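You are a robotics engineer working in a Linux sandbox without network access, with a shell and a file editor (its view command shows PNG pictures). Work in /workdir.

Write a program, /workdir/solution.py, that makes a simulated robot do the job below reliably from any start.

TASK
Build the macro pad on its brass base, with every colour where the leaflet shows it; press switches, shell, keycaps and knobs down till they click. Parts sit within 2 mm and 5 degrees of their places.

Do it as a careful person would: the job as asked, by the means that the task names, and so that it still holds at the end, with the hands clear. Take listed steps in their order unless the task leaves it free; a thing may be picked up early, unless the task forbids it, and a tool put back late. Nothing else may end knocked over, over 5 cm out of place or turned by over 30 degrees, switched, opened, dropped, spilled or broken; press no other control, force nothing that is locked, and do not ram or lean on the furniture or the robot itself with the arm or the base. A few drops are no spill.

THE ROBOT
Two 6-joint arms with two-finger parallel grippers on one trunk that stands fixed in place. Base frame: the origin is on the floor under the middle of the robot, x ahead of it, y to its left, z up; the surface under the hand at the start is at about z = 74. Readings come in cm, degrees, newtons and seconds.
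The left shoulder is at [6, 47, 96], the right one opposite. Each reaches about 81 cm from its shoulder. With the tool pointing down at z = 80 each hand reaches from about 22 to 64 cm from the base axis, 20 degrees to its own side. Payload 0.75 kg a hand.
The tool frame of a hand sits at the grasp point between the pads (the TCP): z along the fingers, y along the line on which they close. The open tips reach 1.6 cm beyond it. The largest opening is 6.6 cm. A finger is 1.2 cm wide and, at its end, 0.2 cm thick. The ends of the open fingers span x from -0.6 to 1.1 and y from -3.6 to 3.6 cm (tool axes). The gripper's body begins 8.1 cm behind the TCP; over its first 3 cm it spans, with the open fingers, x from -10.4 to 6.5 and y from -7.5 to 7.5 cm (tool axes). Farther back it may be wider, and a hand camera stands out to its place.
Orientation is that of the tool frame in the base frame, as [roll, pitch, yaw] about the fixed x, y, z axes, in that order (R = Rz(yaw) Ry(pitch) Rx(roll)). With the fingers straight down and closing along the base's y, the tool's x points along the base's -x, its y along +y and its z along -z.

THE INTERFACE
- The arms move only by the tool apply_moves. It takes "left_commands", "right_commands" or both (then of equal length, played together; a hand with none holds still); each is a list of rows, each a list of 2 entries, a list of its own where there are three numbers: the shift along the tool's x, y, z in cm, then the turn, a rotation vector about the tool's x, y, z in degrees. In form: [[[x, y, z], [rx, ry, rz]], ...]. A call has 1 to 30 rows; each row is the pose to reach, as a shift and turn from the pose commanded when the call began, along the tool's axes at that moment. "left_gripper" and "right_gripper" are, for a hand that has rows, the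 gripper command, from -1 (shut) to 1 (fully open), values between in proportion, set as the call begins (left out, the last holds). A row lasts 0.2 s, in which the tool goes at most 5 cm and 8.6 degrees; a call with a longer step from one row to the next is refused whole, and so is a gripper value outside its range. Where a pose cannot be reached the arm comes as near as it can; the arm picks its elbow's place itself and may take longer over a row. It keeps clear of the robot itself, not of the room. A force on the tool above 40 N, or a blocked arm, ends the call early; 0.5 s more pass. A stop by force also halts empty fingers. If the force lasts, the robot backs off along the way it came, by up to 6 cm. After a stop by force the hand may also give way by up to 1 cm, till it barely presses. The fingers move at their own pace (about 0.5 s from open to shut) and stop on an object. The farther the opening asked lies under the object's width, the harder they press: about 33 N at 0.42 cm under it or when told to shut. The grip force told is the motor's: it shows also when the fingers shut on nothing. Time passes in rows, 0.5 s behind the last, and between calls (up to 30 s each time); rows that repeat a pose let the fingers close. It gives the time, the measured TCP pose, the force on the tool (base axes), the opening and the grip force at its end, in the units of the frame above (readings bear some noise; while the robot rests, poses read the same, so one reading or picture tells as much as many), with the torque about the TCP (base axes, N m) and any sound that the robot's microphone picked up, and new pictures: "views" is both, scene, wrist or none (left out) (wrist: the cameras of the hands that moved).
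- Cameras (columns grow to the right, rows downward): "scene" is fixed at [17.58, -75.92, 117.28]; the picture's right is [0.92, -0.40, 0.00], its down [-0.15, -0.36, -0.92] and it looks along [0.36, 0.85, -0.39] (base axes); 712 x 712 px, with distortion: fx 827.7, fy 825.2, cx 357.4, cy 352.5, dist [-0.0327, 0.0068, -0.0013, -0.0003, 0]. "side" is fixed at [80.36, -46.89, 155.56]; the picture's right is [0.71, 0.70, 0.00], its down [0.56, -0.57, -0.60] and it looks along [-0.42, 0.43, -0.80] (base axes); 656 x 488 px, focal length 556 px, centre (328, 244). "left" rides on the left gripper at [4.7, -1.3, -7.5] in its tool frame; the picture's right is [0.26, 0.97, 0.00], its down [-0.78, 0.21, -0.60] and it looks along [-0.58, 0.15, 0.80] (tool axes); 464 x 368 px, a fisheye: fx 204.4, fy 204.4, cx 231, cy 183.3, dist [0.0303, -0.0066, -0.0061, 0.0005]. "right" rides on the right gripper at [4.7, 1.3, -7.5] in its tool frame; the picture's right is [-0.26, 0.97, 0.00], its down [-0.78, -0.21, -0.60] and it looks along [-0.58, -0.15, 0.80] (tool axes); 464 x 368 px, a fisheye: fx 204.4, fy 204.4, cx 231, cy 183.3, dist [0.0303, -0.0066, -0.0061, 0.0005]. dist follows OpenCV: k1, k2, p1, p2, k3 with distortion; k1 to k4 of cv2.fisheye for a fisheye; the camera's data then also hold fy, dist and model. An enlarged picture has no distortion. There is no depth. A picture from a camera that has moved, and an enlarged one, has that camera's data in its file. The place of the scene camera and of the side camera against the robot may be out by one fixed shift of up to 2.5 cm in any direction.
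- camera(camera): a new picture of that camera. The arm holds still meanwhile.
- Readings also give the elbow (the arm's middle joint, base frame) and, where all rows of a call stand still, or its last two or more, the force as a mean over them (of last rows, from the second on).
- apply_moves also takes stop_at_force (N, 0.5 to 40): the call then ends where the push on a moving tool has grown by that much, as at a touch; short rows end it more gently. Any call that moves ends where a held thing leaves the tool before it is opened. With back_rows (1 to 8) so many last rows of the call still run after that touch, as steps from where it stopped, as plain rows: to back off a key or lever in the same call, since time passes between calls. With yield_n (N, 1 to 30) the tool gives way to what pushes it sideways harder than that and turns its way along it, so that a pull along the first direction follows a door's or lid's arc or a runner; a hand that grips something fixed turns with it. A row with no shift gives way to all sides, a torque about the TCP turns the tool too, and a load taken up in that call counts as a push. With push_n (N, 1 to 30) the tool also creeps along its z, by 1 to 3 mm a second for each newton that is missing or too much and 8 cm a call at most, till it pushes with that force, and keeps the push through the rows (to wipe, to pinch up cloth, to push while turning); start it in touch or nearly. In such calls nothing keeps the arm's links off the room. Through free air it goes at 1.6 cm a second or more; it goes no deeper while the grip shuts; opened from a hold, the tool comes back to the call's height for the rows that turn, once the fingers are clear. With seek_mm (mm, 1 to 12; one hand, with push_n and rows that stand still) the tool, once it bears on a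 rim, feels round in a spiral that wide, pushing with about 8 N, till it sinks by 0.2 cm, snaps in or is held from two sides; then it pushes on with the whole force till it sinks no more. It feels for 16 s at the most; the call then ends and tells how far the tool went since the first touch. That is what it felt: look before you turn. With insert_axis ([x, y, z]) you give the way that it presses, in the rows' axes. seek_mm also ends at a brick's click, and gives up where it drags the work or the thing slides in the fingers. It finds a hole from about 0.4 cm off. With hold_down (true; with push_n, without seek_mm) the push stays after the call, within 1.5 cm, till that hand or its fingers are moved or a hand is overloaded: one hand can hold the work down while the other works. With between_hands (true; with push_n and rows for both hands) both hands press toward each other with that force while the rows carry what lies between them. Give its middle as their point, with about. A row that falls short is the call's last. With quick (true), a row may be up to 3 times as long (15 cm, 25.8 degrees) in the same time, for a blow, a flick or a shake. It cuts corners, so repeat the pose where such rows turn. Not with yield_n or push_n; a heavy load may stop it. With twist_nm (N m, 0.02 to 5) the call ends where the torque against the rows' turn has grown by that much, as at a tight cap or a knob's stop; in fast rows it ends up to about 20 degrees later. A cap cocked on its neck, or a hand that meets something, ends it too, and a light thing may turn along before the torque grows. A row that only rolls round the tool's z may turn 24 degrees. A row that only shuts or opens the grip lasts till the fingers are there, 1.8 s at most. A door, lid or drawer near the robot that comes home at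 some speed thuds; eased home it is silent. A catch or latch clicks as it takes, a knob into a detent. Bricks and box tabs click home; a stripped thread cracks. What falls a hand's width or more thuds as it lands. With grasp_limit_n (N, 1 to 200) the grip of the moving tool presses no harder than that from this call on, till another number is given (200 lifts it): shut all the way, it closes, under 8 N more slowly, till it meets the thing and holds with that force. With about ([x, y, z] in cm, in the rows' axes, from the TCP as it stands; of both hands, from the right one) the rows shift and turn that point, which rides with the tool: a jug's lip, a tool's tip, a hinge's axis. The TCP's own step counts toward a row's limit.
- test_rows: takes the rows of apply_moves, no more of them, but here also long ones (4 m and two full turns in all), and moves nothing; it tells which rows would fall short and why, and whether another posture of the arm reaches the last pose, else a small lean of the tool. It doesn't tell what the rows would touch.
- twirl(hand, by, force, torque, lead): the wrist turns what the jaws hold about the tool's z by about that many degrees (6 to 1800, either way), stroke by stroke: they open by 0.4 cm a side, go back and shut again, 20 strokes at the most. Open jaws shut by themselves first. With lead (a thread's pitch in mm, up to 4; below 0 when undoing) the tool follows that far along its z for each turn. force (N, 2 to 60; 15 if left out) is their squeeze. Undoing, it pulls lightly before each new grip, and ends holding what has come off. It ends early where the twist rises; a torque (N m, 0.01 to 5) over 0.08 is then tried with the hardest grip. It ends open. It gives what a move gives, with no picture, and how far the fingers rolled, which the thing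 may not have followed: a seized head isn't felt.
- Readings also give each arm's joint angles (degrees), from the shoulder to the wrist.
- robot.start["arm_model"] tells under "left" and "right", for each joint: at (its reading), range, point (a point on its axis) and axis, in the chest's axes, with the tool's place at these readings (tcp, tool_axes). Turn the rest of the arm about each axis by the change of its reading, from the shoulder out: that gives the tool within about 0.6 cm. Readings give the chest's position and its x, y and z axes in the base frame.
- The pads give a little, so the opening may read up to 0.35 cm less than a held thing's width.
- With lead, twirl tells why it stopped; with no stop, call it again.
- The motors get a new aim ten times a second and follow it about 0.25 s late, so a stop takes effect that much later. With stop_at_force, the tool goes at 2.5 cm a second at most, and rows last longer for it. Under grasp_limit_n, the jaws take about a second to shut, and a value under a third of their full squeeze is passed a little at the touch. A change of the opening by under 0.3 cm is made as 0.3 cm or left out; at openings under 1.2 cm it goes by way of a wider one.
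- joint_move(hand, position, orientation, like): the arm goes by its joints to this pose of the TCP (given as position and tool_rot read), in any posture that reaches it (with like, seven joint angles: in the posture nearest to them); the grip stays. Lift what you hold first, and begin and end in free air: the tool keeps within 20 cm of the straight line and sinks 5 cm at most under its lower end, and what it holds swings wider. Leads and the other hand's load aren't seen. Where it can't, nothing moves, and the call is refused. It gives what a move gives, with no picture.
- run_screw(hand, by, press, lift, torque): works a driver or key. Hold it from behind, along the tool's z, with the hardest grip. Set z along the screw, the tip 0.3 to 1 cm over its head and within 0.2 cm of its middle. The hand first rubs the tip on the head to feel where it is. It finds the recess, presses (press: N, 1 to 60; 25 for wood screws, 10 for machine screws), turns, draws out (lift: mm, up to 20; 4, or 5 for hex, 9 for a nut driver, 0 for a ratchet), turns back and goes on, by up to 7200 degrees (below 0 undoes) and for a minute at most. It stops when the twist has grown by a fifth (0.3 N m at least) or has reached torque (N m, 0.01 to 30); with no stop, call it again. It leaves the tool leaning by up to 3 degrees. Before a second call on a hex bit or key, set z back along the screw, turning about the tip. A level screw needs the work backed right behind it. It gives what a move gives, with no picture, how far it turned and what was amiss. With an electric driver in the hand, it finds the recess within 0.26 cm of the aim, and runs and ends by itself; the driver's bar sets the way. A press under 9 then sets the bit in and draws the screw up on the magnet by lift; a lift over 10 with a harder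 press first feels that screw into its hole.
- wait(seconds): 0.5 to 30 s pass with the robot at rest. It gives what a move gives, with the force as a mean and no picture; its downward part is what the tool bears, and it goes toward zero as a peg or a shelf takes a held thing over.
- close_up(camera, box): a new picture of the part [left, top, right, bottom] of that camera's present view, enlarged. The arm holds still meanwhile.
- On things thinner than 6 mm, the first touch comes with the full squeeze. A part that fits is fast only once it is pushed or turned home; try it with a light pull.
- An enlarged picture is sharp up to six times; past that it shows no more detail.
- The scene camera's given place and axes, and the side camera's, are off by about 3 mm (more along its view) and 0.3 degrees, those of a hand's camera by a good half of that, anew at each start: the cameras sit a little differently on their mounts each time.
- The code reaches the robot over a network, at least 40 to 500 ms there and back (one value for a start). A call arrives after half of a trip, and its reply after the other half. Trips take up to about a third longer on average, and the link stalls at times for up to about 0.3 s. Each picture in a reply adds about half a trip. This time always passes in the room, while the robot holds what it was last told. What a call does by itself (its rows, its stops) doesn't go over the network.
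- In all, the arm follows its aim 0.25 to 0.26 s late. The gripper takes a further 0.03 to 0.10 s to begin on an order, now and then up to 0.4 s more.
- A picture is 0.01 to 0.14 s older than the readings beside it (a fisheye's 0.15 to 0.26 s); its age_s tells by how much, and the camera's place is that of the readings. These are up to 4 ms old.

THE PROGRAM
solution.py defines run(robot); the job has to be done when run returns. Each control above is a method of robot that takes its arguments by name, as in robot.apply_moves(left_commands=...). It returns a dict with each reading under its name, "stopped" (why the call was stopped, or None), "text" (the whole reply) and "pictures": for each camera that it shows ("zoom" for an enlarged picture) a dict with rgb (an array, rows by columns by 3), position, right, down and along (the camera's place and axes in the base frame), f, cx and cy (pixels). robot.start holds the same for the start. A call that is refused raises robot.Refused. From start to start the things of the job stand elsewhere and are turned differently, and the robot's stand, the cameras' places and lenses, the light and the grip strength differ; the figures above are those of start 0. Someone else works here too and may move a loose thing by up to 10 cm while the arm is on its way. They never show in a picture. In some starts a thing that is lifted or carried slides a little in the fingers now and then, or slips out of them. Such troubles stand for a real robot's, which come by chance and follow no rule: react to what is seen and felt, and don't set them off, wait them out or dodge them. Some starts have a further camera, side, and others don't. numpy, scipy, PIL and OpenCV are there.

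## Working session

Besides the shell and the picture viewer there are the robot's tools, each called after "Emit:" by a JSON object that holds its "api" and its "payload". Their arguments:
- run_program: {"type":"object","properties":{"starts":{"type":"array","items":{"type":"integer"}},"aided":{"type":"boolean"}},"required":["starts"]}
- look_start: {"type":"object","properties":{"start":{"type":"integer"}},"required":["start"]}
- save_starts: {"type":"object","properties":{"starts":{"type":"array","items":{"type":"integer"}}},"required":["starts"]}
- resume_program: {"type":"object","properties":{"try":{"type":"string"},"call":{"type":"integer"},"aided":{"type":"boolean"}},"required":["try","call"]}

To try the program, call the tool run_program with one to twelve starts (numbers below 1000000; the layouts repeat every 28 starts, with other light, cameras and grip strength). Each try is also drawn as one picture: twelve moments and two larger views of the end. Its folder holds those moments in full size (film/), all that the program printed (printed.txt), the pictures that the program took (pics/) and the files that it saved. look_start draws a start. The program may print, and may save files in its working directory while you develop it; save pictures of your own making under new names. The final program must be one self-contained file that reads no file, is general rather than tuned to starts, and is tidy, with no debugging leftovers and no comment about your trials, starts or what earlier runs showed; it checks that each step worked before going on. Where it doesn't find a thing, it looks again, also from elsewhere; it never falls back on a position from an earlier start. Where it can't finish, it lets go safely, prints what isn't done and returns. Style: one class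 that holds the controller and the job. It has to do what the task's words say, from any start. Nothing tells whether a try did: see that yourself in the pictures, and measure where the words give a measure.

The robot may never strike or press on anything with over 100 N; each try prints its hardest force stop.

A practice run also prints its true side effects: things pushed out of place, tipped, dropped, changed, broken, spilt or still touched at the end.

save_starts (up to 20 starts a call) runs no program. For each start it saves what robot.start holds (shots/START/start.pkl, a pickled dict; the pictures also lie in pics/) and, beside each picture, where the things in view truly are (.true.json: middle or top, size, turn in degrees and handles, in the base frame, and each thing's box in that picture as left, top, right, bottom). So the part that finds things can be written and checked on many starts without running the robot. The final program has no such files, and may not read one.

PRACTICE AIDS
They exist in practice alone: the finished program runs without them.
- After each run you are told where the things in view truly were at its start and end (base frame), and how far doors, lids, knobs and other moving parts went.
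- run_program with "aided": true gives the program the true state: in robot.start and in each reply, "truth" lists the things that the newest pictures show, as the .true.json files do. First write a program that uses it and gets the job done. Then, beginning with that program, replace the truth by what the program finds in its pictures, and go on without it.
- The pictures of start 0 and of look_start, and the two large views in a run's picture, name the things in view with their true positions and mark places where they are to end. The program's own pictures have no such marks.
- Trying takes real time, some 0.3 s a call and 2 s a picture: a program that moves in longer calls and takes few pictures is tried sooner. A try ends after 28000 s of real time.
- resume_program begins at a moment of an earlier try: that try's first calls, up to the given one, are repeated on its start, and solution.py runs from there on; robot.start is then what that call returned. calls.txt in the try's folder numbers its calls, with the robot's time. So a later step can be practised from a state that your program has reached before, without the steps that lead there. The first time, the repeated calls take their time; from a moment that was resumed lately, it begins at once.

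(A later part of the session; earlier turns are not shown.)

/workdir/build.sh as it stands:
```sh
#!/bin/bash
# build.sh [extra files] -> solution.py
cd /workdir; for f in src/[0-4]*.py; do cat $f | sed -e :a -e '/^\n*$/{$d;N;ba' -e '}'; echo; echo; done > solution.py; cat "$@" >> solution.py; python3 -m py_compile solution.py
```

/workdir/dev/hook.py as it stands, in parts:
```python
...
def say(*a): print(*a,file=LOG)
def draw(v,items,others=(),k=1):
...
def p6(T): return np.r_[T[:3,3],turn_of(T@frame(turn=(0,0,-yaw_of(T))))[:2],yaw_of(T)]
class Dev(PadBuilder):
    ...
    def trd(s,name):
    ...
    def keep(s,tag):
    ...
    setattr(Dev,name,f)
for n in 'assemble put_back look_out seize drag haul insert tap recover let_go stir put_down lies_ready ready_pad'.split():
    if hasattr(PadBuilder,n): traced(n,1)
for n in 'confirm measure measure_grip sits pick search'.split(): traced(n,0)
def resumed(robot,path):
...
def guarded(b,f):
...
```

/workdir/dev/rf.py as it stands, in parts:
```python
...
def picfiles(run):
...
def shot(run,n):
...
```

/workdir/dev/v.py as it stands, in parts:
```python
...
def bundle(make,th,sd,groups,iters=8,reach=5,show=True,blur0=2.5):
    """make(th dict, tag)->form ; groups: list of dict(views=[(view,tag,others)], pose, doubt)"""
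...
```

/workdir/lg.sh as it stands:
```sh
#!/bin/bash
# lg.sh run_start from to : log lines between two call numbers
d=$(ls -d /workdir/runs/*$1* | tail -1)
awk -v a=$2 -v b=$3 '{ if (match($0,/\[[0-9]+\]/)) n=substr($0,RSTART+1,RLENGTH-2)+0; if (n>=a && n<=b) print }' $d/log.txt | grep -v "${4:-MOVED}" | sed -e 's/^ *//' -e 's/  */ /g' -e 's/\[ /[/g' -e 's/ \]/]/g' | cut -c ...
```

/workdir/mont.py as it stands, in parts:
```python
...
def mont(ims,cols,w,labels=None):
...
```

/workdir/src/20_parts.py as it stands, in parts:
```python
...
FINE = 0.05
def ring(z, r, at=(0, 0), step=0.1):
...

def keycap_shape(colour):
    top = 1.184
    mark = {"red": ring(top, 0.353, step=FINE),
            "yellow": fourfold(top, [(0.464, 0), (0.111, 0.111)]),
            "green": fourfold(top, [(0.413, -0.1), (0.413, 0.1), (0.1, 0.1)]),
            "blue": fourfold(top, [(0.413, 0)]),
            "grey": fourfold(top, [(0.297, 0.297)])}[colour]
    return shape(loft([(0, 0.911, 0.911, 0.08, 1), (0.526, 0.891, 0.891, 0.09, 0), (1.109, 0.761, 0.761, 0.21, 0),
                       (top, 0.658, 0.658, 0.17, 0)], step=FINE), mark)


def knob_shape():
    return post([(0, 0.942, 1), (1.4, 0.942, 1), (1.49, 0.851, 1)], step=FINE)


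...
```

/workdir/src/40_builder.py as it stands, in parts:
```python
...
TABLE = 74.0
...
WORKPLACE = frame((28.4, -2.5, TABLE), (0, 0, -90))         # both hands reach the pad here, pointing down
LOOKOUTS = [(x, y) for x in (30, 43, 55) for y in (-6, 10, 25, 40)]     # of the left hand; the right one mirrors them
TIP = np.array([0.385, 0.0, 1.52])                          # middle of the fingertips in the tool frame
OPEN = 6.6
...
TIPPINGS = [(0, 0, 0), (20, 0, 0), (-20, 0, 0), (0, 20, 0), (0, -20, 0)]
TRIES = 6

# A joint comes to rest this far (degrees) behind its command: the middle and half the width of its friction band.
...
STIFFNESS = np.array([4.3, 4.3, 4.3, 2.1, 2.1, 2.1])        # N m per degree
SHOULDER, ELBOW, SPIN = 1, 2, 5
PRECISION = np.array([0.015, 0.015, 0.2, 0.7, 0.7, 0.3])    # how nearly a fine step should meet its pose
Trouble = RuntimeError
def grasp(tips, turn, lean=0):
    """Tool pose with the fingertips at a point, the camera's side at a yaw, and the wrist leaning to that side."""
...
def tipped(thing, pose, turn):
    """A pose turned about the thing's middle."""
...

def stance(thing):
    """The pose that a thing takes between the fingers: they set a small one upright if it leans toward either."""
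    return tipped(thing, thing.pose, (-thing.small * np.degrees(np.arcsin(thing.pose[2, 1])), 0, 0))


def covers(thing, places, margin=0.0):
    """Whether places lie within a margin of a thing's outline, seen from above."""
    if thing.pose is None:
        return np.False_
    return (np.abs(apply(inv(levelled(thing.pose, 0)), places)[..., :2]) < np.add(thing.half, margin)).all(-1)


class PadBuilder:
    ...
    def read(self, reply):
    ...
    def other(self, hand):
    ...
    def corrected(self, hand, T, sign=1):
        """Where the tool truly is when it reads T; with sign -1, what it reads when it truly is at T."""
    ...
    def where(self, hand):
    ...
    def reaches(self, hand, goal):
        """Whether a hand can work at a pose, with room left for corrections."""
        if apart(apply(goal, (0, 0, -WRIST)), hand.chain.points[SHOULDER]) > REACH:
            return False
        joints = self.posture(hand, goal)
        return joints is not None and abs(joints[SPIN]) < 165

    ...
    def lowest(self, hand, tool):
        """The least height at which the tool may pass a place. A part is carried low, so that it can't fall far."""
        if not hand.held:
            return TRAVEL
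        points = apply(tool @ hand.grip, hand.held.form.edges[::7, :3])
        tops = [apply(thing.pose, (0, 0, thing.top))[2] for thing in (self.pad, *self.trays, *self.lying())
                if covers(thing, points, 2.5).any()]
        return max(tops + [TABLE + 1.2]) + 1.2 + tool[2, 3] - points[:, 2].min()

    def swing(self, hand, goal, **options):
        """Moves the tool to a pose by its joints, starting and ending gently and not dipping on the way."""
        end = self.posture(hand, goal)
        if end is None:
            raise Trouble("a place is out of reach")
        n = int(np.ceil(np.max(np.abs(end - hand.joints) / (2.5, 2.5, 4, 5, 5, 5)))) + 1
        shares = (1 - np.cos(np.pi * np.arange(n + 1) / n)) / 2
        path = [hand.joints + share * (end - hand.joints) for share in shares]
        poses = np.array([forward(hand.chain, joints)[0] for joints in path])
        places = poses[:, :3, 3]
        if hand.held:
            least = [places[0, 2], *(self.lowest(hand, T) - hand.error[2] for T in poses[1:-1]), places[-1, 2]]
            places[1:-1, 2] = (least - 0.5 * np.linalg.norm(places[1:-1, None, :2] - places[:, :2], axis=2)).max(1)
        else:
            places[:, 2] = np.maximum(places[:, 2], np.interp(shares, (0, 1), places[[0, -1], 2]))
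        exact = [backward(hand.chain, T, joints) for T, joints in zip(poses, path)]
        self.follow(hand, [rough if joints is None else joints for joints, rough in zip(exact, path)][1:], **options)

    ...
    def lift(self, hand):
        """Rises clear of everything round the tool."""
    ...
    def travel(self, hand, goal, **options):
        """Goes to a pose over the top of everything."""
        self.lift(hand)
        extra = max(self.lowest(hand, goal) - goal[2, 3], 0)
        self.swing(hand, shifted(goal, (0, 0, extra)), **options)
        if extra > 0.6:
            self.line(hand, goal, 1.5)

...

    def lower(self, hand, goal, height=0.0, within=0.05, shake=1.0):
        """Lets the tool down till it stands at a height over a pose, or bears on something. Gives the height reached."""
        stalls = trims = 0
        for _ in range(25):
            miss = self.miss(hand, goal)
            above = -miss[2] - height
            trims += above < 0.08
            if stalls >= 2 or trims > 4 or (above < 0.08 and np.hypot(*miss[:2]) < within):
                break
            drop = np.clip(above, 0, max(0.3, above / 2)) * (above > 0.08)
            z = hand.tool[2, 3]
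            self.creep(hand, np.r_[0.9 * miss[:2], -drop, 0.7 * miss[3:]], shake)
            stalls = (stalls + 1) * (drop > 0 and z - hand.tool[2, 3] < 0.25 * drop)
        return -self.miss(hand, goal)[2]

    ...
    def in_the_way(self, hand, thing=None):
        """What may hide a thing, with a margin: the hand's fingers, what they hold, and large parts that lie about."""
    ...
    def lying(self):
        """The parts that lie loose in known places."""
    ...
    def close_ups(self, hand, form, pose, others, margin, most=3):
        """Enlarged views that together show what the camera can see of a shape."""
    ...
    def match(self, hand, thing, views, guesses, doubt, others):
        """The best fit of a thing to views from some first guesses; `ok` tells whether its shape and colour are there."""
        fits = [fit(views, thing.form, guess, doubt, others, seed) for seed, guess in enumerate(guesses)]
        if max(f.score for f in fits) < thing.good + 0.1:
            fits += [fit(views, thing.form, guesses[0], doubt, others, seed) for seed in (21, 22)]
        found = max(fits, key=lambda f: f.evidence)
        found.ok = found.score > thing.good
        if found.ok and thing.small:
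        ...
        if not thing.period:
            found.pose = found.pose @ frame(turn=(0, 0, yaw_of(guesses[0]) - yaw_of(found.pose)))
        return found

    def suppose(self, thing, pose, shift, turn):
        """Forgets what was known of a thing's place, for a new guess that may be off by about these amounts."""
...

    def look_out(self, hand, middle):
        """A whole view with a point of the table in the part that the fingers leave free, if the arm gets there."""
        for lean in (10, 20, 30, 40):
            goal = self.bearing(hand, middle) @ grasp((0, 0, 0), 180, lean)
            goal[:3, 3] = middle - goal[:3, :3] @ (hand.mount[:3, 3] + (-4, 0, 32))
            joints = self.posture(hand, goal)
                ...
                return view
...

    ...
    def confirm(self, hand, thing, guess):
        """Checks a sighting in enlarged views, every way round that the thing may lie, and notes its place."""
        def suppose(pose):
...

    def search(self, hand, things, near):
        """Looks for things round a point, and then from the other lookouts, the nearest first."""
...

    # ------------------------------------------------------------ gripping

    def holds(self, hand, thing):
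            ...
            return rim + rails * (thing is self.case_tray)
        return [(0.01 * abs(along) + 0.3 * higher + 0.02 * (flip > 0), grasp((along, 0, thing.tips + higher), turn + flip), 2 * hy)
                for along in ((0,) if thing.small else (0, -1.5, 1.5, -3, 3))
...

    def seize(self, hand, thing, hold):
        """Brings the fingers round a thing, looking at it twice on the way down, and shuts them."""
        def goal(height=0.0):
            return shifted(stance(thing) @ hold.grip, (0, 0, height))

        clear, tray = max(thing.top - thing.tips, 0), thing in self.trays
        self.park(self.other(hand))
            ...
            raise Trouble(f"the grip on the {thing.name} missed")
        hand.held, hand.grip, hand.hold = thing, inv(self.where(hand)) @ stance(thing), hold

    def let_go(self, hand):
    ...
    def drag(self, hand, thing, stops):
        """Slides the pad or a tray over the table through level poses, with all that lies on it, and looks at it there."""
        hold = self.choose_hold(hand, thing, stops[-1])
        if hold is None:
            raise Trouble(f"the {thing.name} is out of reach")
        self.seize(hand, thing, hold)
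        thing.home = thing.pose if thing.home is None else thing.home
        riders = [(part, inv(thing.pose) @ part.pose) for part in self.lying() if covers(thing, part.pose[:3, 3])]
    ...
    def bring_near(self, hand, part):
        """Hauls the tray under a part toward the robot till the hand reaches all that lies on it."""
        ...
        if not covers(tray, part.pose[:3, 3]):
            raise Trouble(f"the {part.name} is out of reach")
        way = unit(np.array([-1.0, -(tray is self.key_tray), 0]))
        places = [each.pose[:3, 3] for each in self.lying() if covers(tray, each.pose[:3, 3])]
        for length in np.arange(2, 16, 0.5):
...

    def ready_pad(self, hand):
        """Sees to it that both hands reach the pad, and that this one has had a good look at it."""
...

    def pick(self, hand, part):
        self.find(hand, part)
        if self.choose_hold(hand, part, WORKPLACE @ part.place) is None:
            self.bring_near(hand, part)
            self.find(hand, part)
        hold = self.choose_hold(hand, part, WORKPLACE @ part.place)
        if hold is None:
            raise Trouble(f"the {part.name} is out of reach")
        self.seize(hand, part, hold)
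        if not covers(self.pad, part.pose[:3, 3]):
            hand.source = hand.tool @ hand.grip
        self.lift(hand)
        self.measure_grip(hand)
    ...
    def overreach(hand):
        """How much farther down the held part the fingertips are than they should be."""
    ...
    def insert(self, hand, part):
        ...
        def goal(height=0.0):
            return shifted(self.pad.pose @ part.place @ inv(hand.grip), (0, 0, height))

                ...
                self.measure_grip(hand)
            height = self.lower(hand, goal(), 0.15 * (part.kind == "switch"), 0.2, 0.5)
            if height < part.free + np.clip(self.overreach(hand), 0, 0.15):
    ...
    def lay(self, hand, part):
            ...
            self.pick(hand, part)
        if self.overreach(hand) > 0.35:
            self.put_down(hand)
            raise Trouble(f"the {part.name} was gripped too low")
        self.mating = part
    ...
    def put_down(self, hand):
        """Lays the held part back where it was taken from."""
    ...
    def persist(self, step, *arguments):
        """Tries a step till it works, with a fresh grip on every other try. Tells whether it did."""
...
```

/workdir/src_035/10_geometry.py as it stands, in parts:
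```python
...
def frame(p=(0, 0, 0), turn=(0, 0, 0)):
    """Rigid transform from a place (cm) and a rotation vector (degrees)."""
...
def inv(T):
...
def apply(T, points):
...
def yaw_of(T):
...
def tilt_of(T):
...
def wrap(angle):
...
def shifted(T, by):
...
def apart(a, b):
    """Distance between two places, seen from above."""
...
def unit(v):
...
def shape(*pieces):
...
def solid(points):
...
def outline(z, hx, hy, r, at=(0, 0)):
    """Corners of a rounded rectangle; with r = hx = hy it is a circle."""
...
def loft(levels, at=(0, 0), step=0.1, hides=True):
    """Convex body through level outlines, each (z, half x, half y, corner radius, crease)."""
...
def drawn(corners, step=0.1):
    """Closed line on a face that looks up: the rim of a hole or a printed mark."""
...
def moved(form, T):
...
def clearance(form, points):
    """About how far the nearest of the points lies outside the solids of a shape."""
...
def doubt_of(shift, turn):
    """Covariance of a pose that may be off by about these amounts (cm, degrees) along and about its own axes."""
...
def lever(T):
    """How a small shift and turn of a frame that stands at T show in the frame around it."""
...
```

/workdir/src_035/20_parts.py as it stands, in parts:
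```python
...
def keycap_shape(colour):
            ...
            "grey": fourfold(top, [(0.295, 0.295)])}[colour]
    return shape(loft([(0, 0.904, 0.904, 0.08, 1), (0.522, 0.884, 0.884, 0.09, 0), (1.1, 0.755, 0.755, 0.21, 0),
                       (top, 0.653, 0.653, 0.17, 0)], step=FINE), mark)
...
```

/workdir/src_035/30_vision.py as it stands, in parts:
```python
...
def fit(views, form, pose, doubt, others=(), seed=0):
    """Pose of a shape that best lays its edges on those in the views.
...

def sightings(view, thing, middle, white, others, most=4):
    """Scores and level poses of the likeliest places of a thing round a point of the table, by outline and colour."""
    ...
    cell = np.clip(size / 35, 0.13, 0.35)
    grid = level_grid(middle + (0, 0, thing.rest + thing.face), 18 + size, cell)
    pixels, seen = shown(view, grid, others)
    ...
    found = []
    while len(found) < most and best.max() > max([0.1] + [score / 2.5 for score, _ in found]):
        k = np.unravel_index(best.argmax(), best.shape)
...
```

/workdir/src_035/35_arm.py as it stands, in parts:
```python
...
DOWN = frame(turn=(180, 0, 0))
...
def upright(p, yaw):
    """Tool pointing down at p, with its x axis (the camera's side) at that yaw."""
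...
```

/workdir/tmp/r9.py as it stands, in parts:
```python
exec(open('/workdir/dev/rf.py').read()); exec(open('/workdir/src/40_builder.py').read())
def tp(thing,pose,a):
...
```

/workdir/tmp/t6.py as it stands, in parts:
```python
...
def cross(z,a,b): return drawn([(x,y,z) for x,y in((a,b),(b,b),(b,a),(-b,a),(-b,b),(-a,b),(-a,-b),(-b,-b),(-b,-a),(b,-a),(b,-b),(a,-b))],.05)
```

```bash
cd /workdir && cp -r src src_037 && python3 - <<'E'
p='src/20_parts.py'; s=open(p).read(); old=open('src_035/20_parts.py').read()
a=old[old.index('def keycap_shape'):old.index('def knob_shape')]
s=s[:s.index('def keycap_shape')]+a+s[s.index('def knob_shape'):]
open(p,'w').write(s)

p='src/30_vision.py'; s=open(p).read()
s=s.replace("def sightings(view, thing, middle, white, others, most=4):","def sightings(view, thing, middle, white, others, most=4, within=18):")
s=s.replace("thing.rest + thing.face), 18 + size, cell)","thing.rest + thing.face), within + size, cell)")
s=s.replace("""    while len(found) < most and best.max() > max([0.1] + [score / 2.5 for score, _ in found]):""","""    while len(found) < most and best.max() > max([0.1] + [score / (most - 1.5) for score, _ in found]):""") if 0 else s
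open(p,'w').write(s)

p='src/40_builder.py'; s=open(p).read()
def rep(a,b,n=1):
    global s
    assert s.count(a)>=1,a
    assert n!=1 or s.count(a)==1,a
    s=s.replace(a,b)
def between(a,b,new):
    global s
    i=s.index(a); j=s.index(b,i); s=s[:i]+new+s[j:]
rep('''TRIES = 6
''','''LEANS = (-30, -15, 0, 20, 45)                               # as far as the gripper's body stays off the table
UPRIGHT = 35                                                # a part that is tilted by more has tumbled
TRIES = 6
AIM = frame((0.045, -0.04, 0))                              # the camera sees a small held part this far off on the pad
BODY = [(x, y, -6.9) for x in np.linspace(-10.4, 6.5, 7) for y in np.linspace(-7.5, 7.5, 6)]    # of the gripper
''')
rep("SHOULDER, ELBOW, SPIN = 1, 2, 5","SHOULDER, ELBOW, BEND, SPIN = 1, 2, 4, 5")
between("def stance(thing):","def covers(",'''def stance(thing, grip):
    """The pose that a thing takes in a grip: the fingers turn a small one flat to their faces."""
    slope = np.degrees(np.arcsin((thing.pose @ grip)[2, 1]))
    return tipped(thing, thing.pose, -thing.small * slope * unit(np.cross(grip[:3, 1], thing.pose[2, :3])))


''')
rep("return joints is not None and abs(joints[SPIN]) < 165","return joints is not None and abs(joints[SPIN]) < 165 and joints[BEND] > 15")
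between("        points = apply(tool @ hand.grip, hand.held.form.edges[::7, :3])","    def swing(",'''        points = apply(tool, np.vstack([apply(hand.grip, hand.held.form.edges[::7, :3]), BODY]))
        tops = [covers(thing, points, 2.5) * (thing.pose[2, 3] + thing.top)
                for thing in (self.pad, *self.trays, *self.lying()) if thing.pose is not None]
        return tool[2, 3] + 1.2 + (np.max(tops, 0).clip(TABLE + 1.2) - points[:, 2]).max()

''')
rep("def lower(self, hand, goal, height=0.0, within=0.05, shake=1.0):","def lower(self, hand, goal, height=0.0, within=0.05, shake=1.0, step=0.3):")
rep("max(0.3, above / 2))","max(step, above / 2 * (shake == 1)))")
rep('''            found.pose = found.pose @ frame(turn=(0, 0, yaw_of(guesses[0]) - yaw_of(found.pose)))''','''            found.pose = found.pose @ frame(turn=(0, 0, -yaw_of(inv(guesses[0]) @ found.pose)))''')
rep('''    def look_out(self, hand, middle):''','''    def look_out(self, hand, middle, distance=32):''')
rep("(hand.mount[:3, 3] + (-4, 0, 32))","(hand.mount[:3, 3] + (-distance / 8, 0, distance))")
between("    def search(self, hand, things, near):","    # ------------------------------------------------------------ gripping",'''    def look_around(self, hand, near):
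        """Gives views, each with its middle: one round a point, and then one from each lookout, the nearest first."""
        lookouts = sorted([(x, hand.side * y) for x, y in LOOKOUTS], key=lambda p: apart(p, near))
        for middle in [np.array([*p[:2], TABLE]) for p in [near] + lookouts]:
            view = self.look_out(hand, middle)
            if view is not None:
                yield view, middle

    def search(self, hand, things, near):
        """Looks for things that lie the right way up."""
        if all(thing.known for thing in things):
            return
        for view, middle in self.look_around(hand, near):
            seen = [(score, thing, inv(view.T) @ pose) for thing in things if not thing.known
                    for score, pose in sightings(view, thing, middle, hand.white, self.in_the_way(hand))]
            for _, thing, pose in sorted(seen, key=lambda sighting: (sighting[1] in self.trays, -sighting[0])):
                pose, last = self.corrected(hand, view.reading) @ hand.mount @ pose, thing.pose
                if not thing.known and not self.lying_at(pose, thing.small):
                    thing.known = self.confirm(hand, thing, pose)
                    thing.pose = thing.pose if thing.known else last
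            if all(thing.known for thing in things):
                return

    def lying_at(self, pose, small):
        """The small or large parts that are held to lie at a place."""
        return [part for part in self.lying() if part.small == small and apart(part.pose[:3, 3], pose[:3, 3]) < 1.2]

    def room(self, points, thing):
        """About how far points keep off the table, and off all known things but one."""
        around = [each for each in (self.pad, *self.trays, *self.lying()) if each.known and each is not thing]
        return min([points[:, 2].min() - TABLE] + [clearance(each.form, apply(inv(each.pose), points)) for each in around])

    def examine(self, hand, part, sighting):
        """Tries a small part on all its sides against a sighting, and the other kinds too. Notes its place if it wins."""
        eye, others = (self.where(hand) @ hand.mount)[:3, 3], self.in_the_way(hand)
        ray = apply(sighting, (0, 0, part.face)) - eye
        middles = [eye + ray / ray[2] * (TABLE + height - eye[2]) for height in np.arange(5.5, 0.5, -0.2)]
        middle = next((p for p in middles if self.room(p - [(0, 0, 0.6)], part) < 0), middles[-1])
        views = self.close_ups(hand, part.form, frame(middle - (0, 0, part.top / 2)), others, 1.2)
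        doubt = doubt_of(0.25, 6)
        doubt[:3, :3] += 0.3 * np.outer(unit(ray), unit(ray))
        fits = []
        for rival in {each.kind: each for each in (*self.things, part) if each.small}.values():
            for tilt in np.linspace(0, 180, 8) if rival is part else [0]:
                for yaw in range(0, 360 if tilt % 180 else rival.period or 1, 18):
                    pose = tipped(rival, frame(middle - (0, 0, rival.top / 2), (0, 0, yaw)), (0, tilt, 0))
                    own = lever(inv(pose) @ frame(middle))
                    fits.append((fit(views, rival.form, pose, own @ doubt @ own.T, others), rival))
        found, winner = max(fits, key=lambda each: each[0].evidence)
        found = self.match(hand, part, views, [found.pose], doubt_of(0.1, 3), others)
        if winner is part and found.ok and found.score > 0.4:
            if not part.period:
                found.pose = found.pose @ frame(turn=(0, 0, np.degrees(np.arctan2(*found.pose[2, 1::-1]))))
            for mistaken in self.lying_at(found.pose, True):
                mistaken.known = False
            self.suppose(part, found.pose, 0.3, 3)
            part.known = True

    def track_down(self, hand, part, near):
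        """Looks for a small part however it lies, going close to each spot of its colour."""
        visited = []
        for view, middle in self.look_around(hand, near):
            for _, pose in sightings(view, part, middle, hand.white, self.in_the_way(hand)):
                spot = np.array([*pose[:2, 3], TABLE])
                close = all(apart(spot, p) > 1.5 for p in visited) and self.look_out(hand, spot, 18)
                if close:
                    visited.append(spot)
                    for _, sighting in sightings(close, part, spot, hand.white, self.in_the_way(hand), 2, 2.5):
                        self.examine(hand, part, sighting)
                        if part.known:
                            return

    def find(self, hand, thing):
        """Makes sure that a thing's place is known."""
        near = (50, 20 * hand.side * (thing is not self.pad)) if thing.pose is None else thing.pose[:3, 3]
        if thing is self.pad and not thing.known:
            self.at_pad.hand = None
        for seeker in hand, self.other(hand):
            if not thing.known and not (seeker.held and seeker is not hand):
                if thing.small:
                    self.track_down(seeker, thing, near)
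                else:
                    self.search(seeker, [thing], near)
        if not thing.known:
            raise Trouble(f"the {thing.name} is nowhere to be seen")

''')
between("        return [(0.01 * abs(along) + 0.3 * higher + 0.02 * (flip > 0)","    def seize(",'''        if thing.small:
            return [(0.3 * higher + abs(wrap(spin)) / 2000, grasp((0, 0, thing.tips + higher), spin), 2 * hy)
                    for spin in range(0, 360, thing.period or 30) for higher in (0, 0.2, 0.35)
                    if tilt_of(thing.pose) < UPRIGHT]
        return [(0.01 * abs(along) + 0.3 * higher + flip / 9000, grasp((along, 0, thing.tips + higher), turn + flip), 2 * hy)
                for along in (0, -1.5, 1.5, -3, 3) for higher in (0, 0.2, 0.35) for flip in (0, 180)]

    @staticmethod
    def rescues(part):
        """Holds from above on a small part however it lies, the cheaper the nearer they let it be turned to upright."""
        holds = []
        for spin in range(0, 360, part.period or 30):
            middle = frame((0, 0, part.top / 2), (0, 0, spin))
            up = (part.pose @ middle)[2]
            tilt = np.degrees(np.arctan2(-up[0], up[2]))
            for lean in LEANS:
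                left = min(abs(wrap(tilt + end - lean)) for end in LEANS)
                holds += [(max(left, 25) / 200 + abs(lean) / 1000 + 0.3 * higher,
                           middle @ frame(turn=(0, -tilt, 0)) @ grasp((0, 0, higher - 0.3), 0, lean), 2 * part.half[1])
                          for higher in (0, 0.2)]
        return holds

    def choose_hold(self, hand, thing, holds, goal=None):
        """The hold that leaves the hand most clear of other things, within reach here and at a goal, or None."""
        ranked = []
        for cost, grip, width in holds:
            opening, slope = min(width + (1.2 if width > 1 else 2.2), OPEN), abs((thing.pose @ grip)[2, 1])
            tips = [TIP + (x * (0.5 + 0.35 * up), side * y, -up) for x in (-1, 0, 1) for side in (-1, 1)
                    for up in (0, 0.8, 1.6, 2.4) for y in np.linspace(width / 2 + 0.1, opening / 2 + 0.2 + 0.45 * up, 4)]
            if slope < 0.6:
                clear = min(self.room(apply(stance(thing, grip) @ grip, tips + BODY), thing), 0.25 if width > 1 else 1.0)
                ranked.append(SimpleNamespace(cost=cost + slope - clear, grip=grip, width=width, opening=opening))
        for hold in sorted(ranked, key=lambda hold: hold.cost):
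            if self.reaches(hand, stance(thing, hold.grip) @ hold.grip) and (thing.small or self.reaches(hand, goal @ hold.grip)):
                return hold
        return None

''')
rep("return shifted(stance(thing) @ hold.grip, (0, 0, height))\n\n","return shifted(stance(thing, hold.grip) @ hold.grip, (0, 0, height))\n\n        if hold is None:\n            raise Trouble(f\"the {thing.name} is out of reach\")\n")
rep('''        hand.held, hand.grip, hand.hold = thing, inv(self.where(hand)) @ stance(thing), hold
''','''        spin = thing.small * np.degrees(np.arctan2(hold.grip[0, 1], -hold.grip[1, 1]))
        hand.held, hand.hold = thing, hold
        hand.grip = inv(self.where(hand)) @ stance(thing, hold.grip) @ frame(turn=(0, 0, spin))
        if hand.source is None or not covers(self.pad, thing.pose[:3, 3]):
            hand.source = hand.tool @ hand.grip
''')
rep('''        hold = self.choose_hold(hand, thing, stops[-1])
        if hold is None:
            raise Trouble(f"the {thing.name} is out of reach")
        self.seize(hand, thing, hold)
''','''        self.seize(hand, thing, self.choose_hold(hand, thing, self.holds(hand, thing), stops[-1]))
''')
rep('''            raise Trouble(f"the {part.name} is out of reach")
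        way = unit''','''            return
        way = unit''')
rep('''    def ready_pad(self, hand):''','''    def landing(self, hand):
        """A tool pose that sets the held part on the bare table, leaning so that the part is nearest to upright."""
        part = hand.held
        lean = min(LEANS, key=lambda lean: max(tilt_of(grasp((0, 0, 0), 0, lean) @ hand.grip), 15) + abs(lean) / 100)
        spots = [np.array([x, y, TABLE + 0.5]) for x in range(25, 42, 2) for y in range(-40, 0, 2)]
        for spot in sorted(spots, key=lambda p: apart(p, hand.tool[:3, 3])):
            if not any(covers(thing, spot, 4) for thing in (self.pad, *self.trays, *self.lying())):
                for turn in sorted(range(0, 360, 20), key=lambda turn: abs(wrap(turn - yaw_of(hand.tool)))):
                    goals = [grasp(spot, turn, each) for each in (lean, LEANS[0], LEANS[-1])]
                    if all(self.reaches(hand, goal) and self.room(apply(goal, BODY), part) > 0.3 for goal in goals):
                        return shifted(goals[0], (0, 0, TABLE - apply(goals[0] @ hand.grip, part.form.edges[:, :3])[:, 2].min()))
        raise Trouble(f"there is no room to set the {part.name} down")

    def fetch(self, hand, part):
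        """Moves a small part that has tumbled or strayed to the bare table, and turns it toward upright on the way."""
        self.seize(hand, part, self.choose_hold(hand, part, self.rescues(part)))
        hand.source = self.corrected(hand, self.landing(hand), -1) @ hand.grip
        self.put_down(hand)

    def ready_pad(self, hand):''')
between("    def pick(self, hand, part):","        self.lift(hand)\n        self.measure_grip",'''    def pick(self, hand, part):
        def hold():
            self.find(hand, part)
            return self.choose_hold(hand, part, self.holds(hand, part), WORKPLACE @ part.place)

        if hold() is None and tilt_of(part.pose) < UPRIGHT:
            self.bring_near(hand, part)
        for _ in range(4):
            if part.small and hold() is None:
                self.fetch(hand, part)
        self.seize(hand, part, hold())
''')
rep("return shifted(self.pad.pose @ part.place @ inv(hand.grip), (0, 0, height))","return shifted(self.pad.pose @ (AIM if part.small else frame()) @ part.place @ inv(hand.grip), (0, 0, height))")
rep('''0.15 * (part.kind == "switch"), 0.2, 0.5)''','''0.15 * (part.kind == "switch"), 0.2, 0.5, 0.16 if part.small else 0.4)''')
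rep('''        if self.overreach(hand) > 0.35:
            self.put_down(hand)
            raise Trouble(f"the {part.name} was gripped too low")''','''        if self.overreach(hand) > 0.35 or tilt_of(DOWN @ hand.grip) > UPRIGHT:
            self.put_down(hand)
            raise Trouble(f"the {part.name} was gripped too low or askew")''')
open(p,'w').write(s)
E
sed -i "s/'assemble put_back look_out seize/'assemble put_back fetch track_down look_out seize/; s/'confirm measure measure_grip sits/'examine confirm measure measure_grip sits/" dev/hook.py
./build.sh dev/hook.py tmp/full.py; grep -n "taken" src/*.py
cat > tmp/k1.py <<'E'
exec(open('/workdir/dev/rf.py').read())
def under(form): return moved(form,frame(turn=(180,0,0)))
def make(th,tag):
    return shape(keycap_shape('red') if 0 else loft([(0, 0.904, 0.904, 0.08, 1), (0.522, 0.884, 0.884, 0.09, 0), (1.1, 0.755, 0.755, 0.21, 0),(1.175, 0.653, 0.653, 0.17, 0)], step=FINE,hides=False),
      under(drawn(outline(0,th['w'],th['w'],th['r']),FINE)),under(ring(-th['z'],th['p'],step=FINE)))
G=[]
for run,n in (('037_start202',211),('037_start202',212),('037_start202',219),('037_start202',221),('035_start205',204),('035_start209',195)):
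    d=shot(run,n); best=None; f0=make(dict(w=.78,r=.03,z=.15,p=.285),0)
    for seed in range(8):
        pose=frame((*d.found.pose[:2,3],74.4+1.175+(seed%2)*-.4),(0,0,yaw_of(d.found.pose)))@frame(turn=(180,0,0))
        f=fit(d.views,f0,pose,doubt_of(.4,4),d.others,seed)
        if best is None or f.evidence>best.evidence: best=f
    print(run,n,best.score,p6(best.pose))
    if best.score>.6: G.append(dict(views=[(v,0,d.others) for v in d.views],pose=best.pose,doubt=doubt_of(.3,3)))
th=bundle(make,dict(w=.78,r=.03,z=.15,p=.285),dict(w=.05,r=.02,z=.2,p=.05),G)
cv2.imwrite('/workdir/tmp/a.png',mont([draw(g['views'][0][0],[(make(th,0),g['pose'])],g['views'][0][2],k=2,crop=10) for g in G],3,330,['']*len(G)))
E
python3 -W ignore tmp/k1.py
```

```text
src/40_builder.py:422:        A wary look also allows for a surprise: the thing shifted or tipped, or one key mistaken for the next.
src/40_builder.py:585:            for mistaken in self.lying_at(found.pose, True):
src/40_builder.py:586:                mistaken.known = False
src/40_builder.py:935:        """Lays the held part back where it was taken from."""
037_start202 211 0.8296738851967113 [ 45.97 -36.68  75.86 -39.72 174.83 -77.2 ]
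037_start202 212 0.7797002827702255 [ 46.01 -36.78  75.81 -38.4  174.69 -77.61]
037_start202 219 0.8197107634758718 [  45.84  -36.6    76.27   39.25 -173.89  -77.27]
037_start202 221 0.8304025280867792 [  45.52  -36.77   76.43   34.76 -174.53  -78.7 ]
035_start205 204 0.4266957042773671 [  29.22   -1.81   76.52    1.81 -174.75  -89.46]
035_start209 195 0.7251504249419686 [  48.11  -27.46   75.89  129.89  123.96 -136.34]
{'w': (0.775, 0.0), 'r': (0.063, 0.004), 'z': (0.12, 0.002), 'p': (0.288, 0.001)}
scores [0.84 0.79 0.83 0.85 0.75]
```

View /workdir/tmp/a.png

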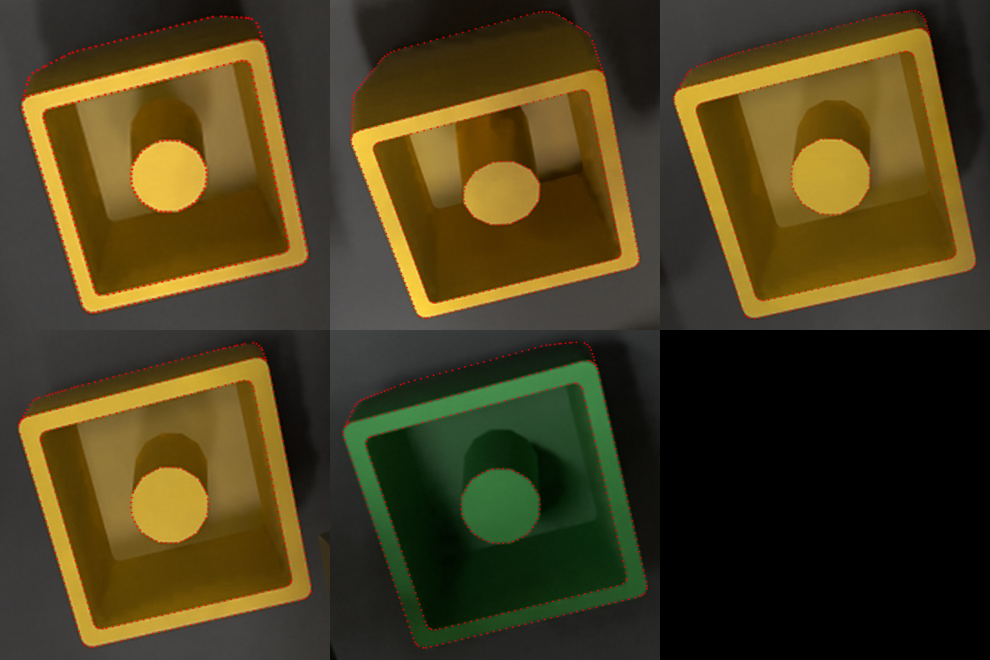

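```bash
cd /workdir && python3 - <<'E'
p='src/20_parts.py'; s=open(p).read()
i=s.index("    return shape(loft([(0, 0.904"); j=s.index("def knob_shape")
s=s[:i]+'''    levels = [(0, 0.904, 0.904, 0.08, 1), (0.522, 0.884, 0.884, 0.09, 0), (1.1, 0.755, 0.755, 0.21, 0),
              (top, 0.653, 0.653, 0.17, 0)]
    hollow = moved(shape(drawn(outline(0, 0.775, 0.775, 0.06), FINE), ring(-0.12, 0.288, step=FINE)), DOWN)
    return shape(loft(levels, step=FINE, hides=False), mark, hollow,
                 solid(np.vstack([outline(max(z, 0.12), hx, hy, r) for z, hx, hy, r, _ in levels])))


'''+s[j:]
open(p,'w').write(s)
E
cat > tmp/e2.py <<'E'
def tumble(b,part,lean=-30,end=45):
    h=b.right; b.find(h,part)
    holds=[x for x in b.rescues(part) if abs(np.degrees(np.arcsin((part.pose@x[1])[2,0]))+lean)<3]
    holds=[(0,g,w) for c,g,w in holds]
    b.seize(h,part,b.choose_hold(h,part,holds))
    real=h.grip; h.grip=inv(grasp((0,0,0),0,end))@frame((0,0,-.5)); h.grip[:3,3]=real[:3,3]; goal=b.landing(h); h.grip=real
    goal=shifted(goal,(0,0,TABLE-apply(goal@real,part.form.edges[:,:3])[:,2].min()))
    h.source=b.corrected(h,goal,-1)@real; b.put_down(h)
def show(b,part):
    h=b.right; p=np.array([*part.pose[:2,3],TABLE]); b.look_out(h,p,18); b.close_ups(h,part.form,part.pose,[],1.5); say('SHOW',part.name,b.pics,b.trd(part.name))
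def run(robot):
    b=resumed(robot,'037_start202/state_720')
    def f():
        b.persist(b.assemble,b.parts[0])
        gold=b.parts[-2]
        for k in range(2):
            tumble(b,gold); show(b,gold); b.keep('tumbled')
    guarded(b,f)
E
./build.sh dev/hook.py tmp/e2.py
```

```text
(no output)
```

Emit:
{"api": "resume_program", "payload": {"try": "037_start202", "call": 720, "aided": true}}

```text
start 202: the program ran to its end; ended at 1489 s after 235 calls; force stops 0; side effects: none; picture: runs/038_start202/film.png
truly, at the start (base frame, cm): green pad board middle [59.9, 33.7, 76.4], turned -78.0 degrees; silver pad plate middle [68.1, 31.5, 75.4], turned -90.0 degrees; cream pad shell middle [51.9, 31.5, 76.0], turned -90.0 degrees; teal pad switch middle [61.5, -25.7, 75.8], turned -90.0 degrees; orange pad switch middle [61.5, -13.1, 75.8], turned -90.0 degrees; purple pad switch middle [61.5, -29.9, 75.8], turned -90.0 degrees; pink pad switch middle [61.5, -17.3, 75.8], turned -90.0 degrees; white pad switch middle [61.5, -21.5, 75.8], turned -90.0 degrees; red pad keycap middle [56.5, -17.1, 75.0], turned -90.0 degrees; yellow pad keycap middle [56.5, -30.3, 75.0], turned -90.0 degrees; green pad keycap middle [56.5, -21.5, 75.0], turned -90.0 degrees; blue pad keycap middle [56.5, -12.7, 75.0], turned -90.0 degrees; grey pad keycap middle [56.5, -25.9, 75.0], turned -90.0 degrees; gold pad knob middle [51.5, -25.0, 75.1], turned -90.0 degrees; silver pad knob middle [51.5, -18.0, 75.1], turned -90.0 degrees; black key parts tray middle [56.5, -21.5, 74.7], turned -90.0 degrees
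truly, at the end (base frame, cm): green pad board middle [28.9, -2.3, 76.7], turned -87.0 degrees; silver pad plate middle [28.9, -2.3, 76.0], turned -87.0 degrees; cream pad shell middle [28.9, -2.3, 75.9], turned -88.0 degrees; teal pad switch middle [28.6, 4.1, 76.3], turned -87.0 degrees; orange pad switch middle [28.7, 2.2, 76.3], turned -87.0 degrees; purple pad switch middle [28.8, 0.3, 76.3], turned -87.0 degrees; pink pad switch middle [28.9, -1.6, 76.3], turned -87.0 degrees; white pad switch middle [29.0, -3.5, 76.3], turned -87.0 degrees; red pad keycap middle [28.6, 4.1, 77.3], turned -88.0 degrees; yellow pad keycap middle [28.7, 2.2, 77.3], turned 2.0 degrees; green pad keycap middle [49.0, -28.5, 75.0], turned -89.0 degrees; blue pad keycap middle [48.8, -19.8, 75.0], turned -89.0 degrees; grey pad keycap middle [49.0, -32.9, 75.0], turned -89.0 degrees; gold pad knob middle [35.0, -30.6, 75.0], turned -128.0 degrees; silver pad knob middle [43.9, -25.1, 75.1], turned -89.0 degrees; yellow duster middle [54.3, 55.7, 76.7], its own corners [[56.0, 51.5, 74.5], [65.8, 55.3, 74.5], [58.3, 49.2, 74.5], [43.0, 56.3, 74.1]], 25% lying open
,gold); b.keep('tumbled')
    ~~~~~~^^^^^^^^
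  File "solution.py", line 1783, in tumble
    h=b.right; b.find(h,part)
               ~~~~~~^^^^^^^^
  File "solution.py", line 1300, in find
    raise Trouble(f"the {thing.name} is nowhere to be seen")
RuntimeError: the gold knob is nowhere to be seen
```

```bash
cd /workdir && ./lg.sh 038_start202 720 905 "^ *err\|lower" | cut -c1-150 | head -100; wc -l solution.py
```

```text
[720] > assemble yellow keycap
[720] > lies_ready right yellow keycap
[720] > track_down right yellow keycap [49.15 -32.38 76.79]
[720] > look_out right [49.15 -32.38 74.]
[722] > look_out right [46.29 -36.54 74.]
[725] v209 examine yellow keycap [45.88 -36.64 76.03 175.1 39.9 -167.16] d [-0. -0. 0. -0.04 -0.01 -0.01] 0.88 e182 0.0s 
[725] > ready_pad right
[725] > fetch right yellow keycap
[725] > seize right yellow keycap hold [0.01 -0. 0.89 173.4 -0. -0.] cost 0.31
[728] v210 measure yellow keycap [45.83 -36.36 75.72 -174.81 -38.91 -167.45] d [-0.05 0.29 -0.32 1.21 0.62 -0.27] 0.91 e179 0.1s 
[728] v211 measure yellow keycap [45.83 -36.36 75.72 -174.59 -38.82 -167.47] d [0. -0. 0. 0.21 0.15 -0.01] 0.91 e179 0.5s 
[732] v212 measure yellow keycap [45.84 -36.45 75.77 -174.68 -38.88 -167.45] d [-0. -0.03 -0.02 0.23 0.18 -0.04] 0.92 e262 0.0s 
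grip 1.76 [-3.7 -0.8 2.3]
[737] > put_down right
[750] > let_go right
[753] > track_down right yellow keycap [34.24 -35.47 75.03]
[753] > look_out right [34.24 -35.47 74.]
[757] > look_out right [45.42 -32.61 74.]
[760] v213 examine yellow keycap [44.47 -32.79 74.7 2.85 -2.97 0.71] d [0.24 0.15 -0.01 3.56 -2.21 -1.04] 0.21 e-7 0.1s NO
[760] > look_out right [36.06 -35.6 74.]
[763] v214 examine yellow keycap [35.15 -35.42 75.33 109.39 -84.01 143.36] d [-0. -0. 0. 0.01 -0.01 -0.01] 0.67 e100 0.1s 
[763] > fetch right yellow keycap
[763] > seize right yellow keycap hold [0.29 -0. 0.65 -0. -71.31 180.] cost -0.08
[766] v215 measure yellow keycap [35.22 -35.28 75.02 -102.18 91.49 136.67] d [0.08 0.14 -0.31 0.94 -0.65 -1.02] 0.71 e108 0.1s 
[766] v216 measure yellow keycap [35.22 -35.28 75.01 -101.98 91.6 136.52] d [-0. 0. -0. 0.02 -0.02 -0.01] 0.71 e108 0.4s 
[771] v217 measure yellow keycap [35.12 -35.34 75.05 -98.02 93.43 133.66] d [-0.08 -0.02 -0.02 0.48 -0.49 -0.17] 0.63 e121 0.1s 
grip 1.73 [-0.4 -1.5 4.9]
[775] > put_down right
[787] > let_go right
MOVED 789 yellow pad keycap [35.3, -34.9, 75.2] -129.0 -> [35.4, -34.4, 74.6] -140.0 tilt 0 [74.0, 75.1]
[790] > track_down right yellow keycap [34.61 -35.6 74.41]
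[790] > look_out right [34.61 -35.6 74.]
[794] > look_out right [35.39 -35.34 74.]
[797] v218 examine yellow keycap [35.51 -35.31 74.4 -1.69 0.65 129.62] d [-0. 0. -0. 0.02 0.04 0.01] 0.85 e95 0.0s 
[797] > seize right yellow keycap hold [0. 0. 0.22 0. 0. 0.] cost -0.22
[800] v219 measure yellow keycap [35.47 -35.1 74.32 0.16 -0.09 129.64] d [-0.04 0.21 -0.08 1.85 -0.75 0.03] 0.85 e112 0.1s 
[800] v220 measure yellow keycap [35.47 -35.1 74.32 0.23 -0.15 129.65] d [0. 0. -0. 0.06 -0.06 0.01] 0.85 e112 0.4s 
[805] v221 measure yellow keycap [35.49 -35.13 74.38 -0.16 -0.25 129.59] d [0.01 0.03 0.04 -0.14 -0.19 -0.04] 0.85 e151 0.1s 
grip 1.7 [0.2 -0.6 6.1]
[811] v222 measure_grip yellow keycap [35.72 -35.13 76.73 0.01 -1. 129.78] d [0.03 -0.05 0.05 0.02 -0.21 0.2] 0.84 e126 0.1s 
[811] > insert right yellow keycap
[814] v223 measure_grip yellow keycap [28.64 1.62 79.24 -0.54 0.27 -87.46] d [-0. -0.01 0.02 0.16 -0.03 0.09] 0.81 e118 0.1s 
[816] v224 measure brass base [28.9 -2.74 74.01 -0.24 -0.37 -87.63] d [0.01 -0.04 0.01 -0.19 -0.38 -0.05] 0.60 e441 0.2s 
[816] v225 measure brass base [28.93 -2.74 74.01 -0.24 -1.11 -87.63] d [0.03 -0. -0.01 -0. -0.74 0.] 0.62 e467 2.1s 
[819] v226 measure_grip yellow keycap [28.61 1.7 78.46 -0.48 0.59 -87.51] d [-0.01 -0.01 0.03 0.1 0.24 0.03] 0.80 e136 0.1s 
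[821] v227 measure brass base [28.87 -2.72 74.02 -0.13 -0.24 -87.65] d [-0.01 -0.02 0.02 -0.08 -0.25 -0.05] 0.58 e433 0.6s 
[835] bear 8 dz -0.04 [0.3 0. 15.4] 1.7
SOUND 836 heard: snap
[836] bear 14 dz -0.16 [1.5 4.2 18.6] 1.7
[836] > let_go right
[841] v228 measure brass base [28.89 -2.69 74.02 -0.04 -0.19 -87.52] d [0.01 0.01 0.02 0.01 -0.2 0.09] 0.63 e636 0.3s 
[842] v229 measure yellow keycap [28.67 1.76 76.85 -0.27 0.09 -87.65] d [-0.03 0.13 0.15 0.73 -0.15 0.04] 0.84 e131 0.1s 
[842] v230 measure yellow keycap [28.67 1.76 76.85 -0.25 0.08 -87.65] d [-0. -0. 0. 0.02 -0.01 -0.] 0.84 e131 0.4s 
SITS True [-0.01 0.04 0.04 89.] 0
[842] > seize right gold knob hold [-0. -0. 0.45 -30.85 0. -90.] cost -0.25
[846] v231 measure gold knob [44.12 -32.54 74.38 1.61 -0.53 -90.04] d [-0.21 0.18 -0.37 1.68 0.33 0.03] 0.71 e128 0.1s 
[846] v232 measure gold knob [44.12 -32.54 74.38 1.77 -0.49 -90.04] d [-0. 0. -0. 0.16 0.03 0.] 0.72 e130 0.4s 
[851] v233 measure gold knob [44.22 -32.7 74.59 0.68 -0.78 -90.08] d [0.01 -0.05 -0.02 0.21 -0.06 0.] 0.70 e150 0.1s 
grip 1.81 [-0.3 0.2 2.7]
[856] > put_down right
[867] > let_go right
[870] > look_out right [35.25 -32.23 74.]
SHOW gold knob 31 {'name': 'gold pad knob', 'centre': [35.0, -30.6, 75.0], 'size': [1.9, 1.9, 1.5], 'yaw': -128.0, 'tilt': 90, 'foot_top_z': [73.9, 76
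== tumbled: call 875 t 1328
[875] > track_down right gold knob [35.25 -32.23 74.95]
[875] > look_out right [35.25 -32.23 74.]
[877] > look_out right [35.25 -31.84 74.]
[880] v234 examine gold knob [35.93 -31.12 74.02 2.61 -8.26 52.23] d [0.16 -0.1 0.03 -0.37 -3.69 -0.28] 0.16 e-19 0.2s NO
[880] > look_out right [30. -25. 74.]
[882] > look_out right [45.34 -25.78 74.]
[885] v235 examine gold knob [44.19 -25.93 74.87 -1.26 -0.61 -0.36] d [-0. 0. -0. 0.03 0. 0.] 0.61 e87 0.1s NO
[885] > look_out right [30. -40. 74.]
[887] > look_out right [43. -25. 74.]
[889] > look_out right [43. -40. 74.]
[891] > look_out right [55. -25. 74.]
[893] > look_out right [55. -40. 74.]
[895] > look_out right [30. -10. 74.]
[897] > look_out right [43. -10. 74.]
[899] > look_out right [28.83 -3.76 74.]
[901] > look_out right [55. -10. 74.]
[903] > look_out right [30. 6. 74.]
[905] > look_out right [29.61 1.97 74.]
1799 solution.py
```

```bash
cd /workdir && cat > tmp/pv.py <<'E'
exec(open('/workdir/dev/rf.py').read())
# pv.py cols width run pic..   raw pictures by index
run=sorted(glob.glob(f'/workdir/runs/*{sys.argv[3]}*'))[-1]; F=picfiles(run)
cv2.imwrite('/workdir/tmp/a.png',mont([cv2.imread(F[int(n)-1]) for n in sys.argv[4:]],int(sys.argv[1]),int(sys.argv[2]),sys.argv[4:]))
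E
python3 -W ignore tmp/pv.py 3 400 038_start202 30 31 32 33 34 9
```

```text
(no output)
```

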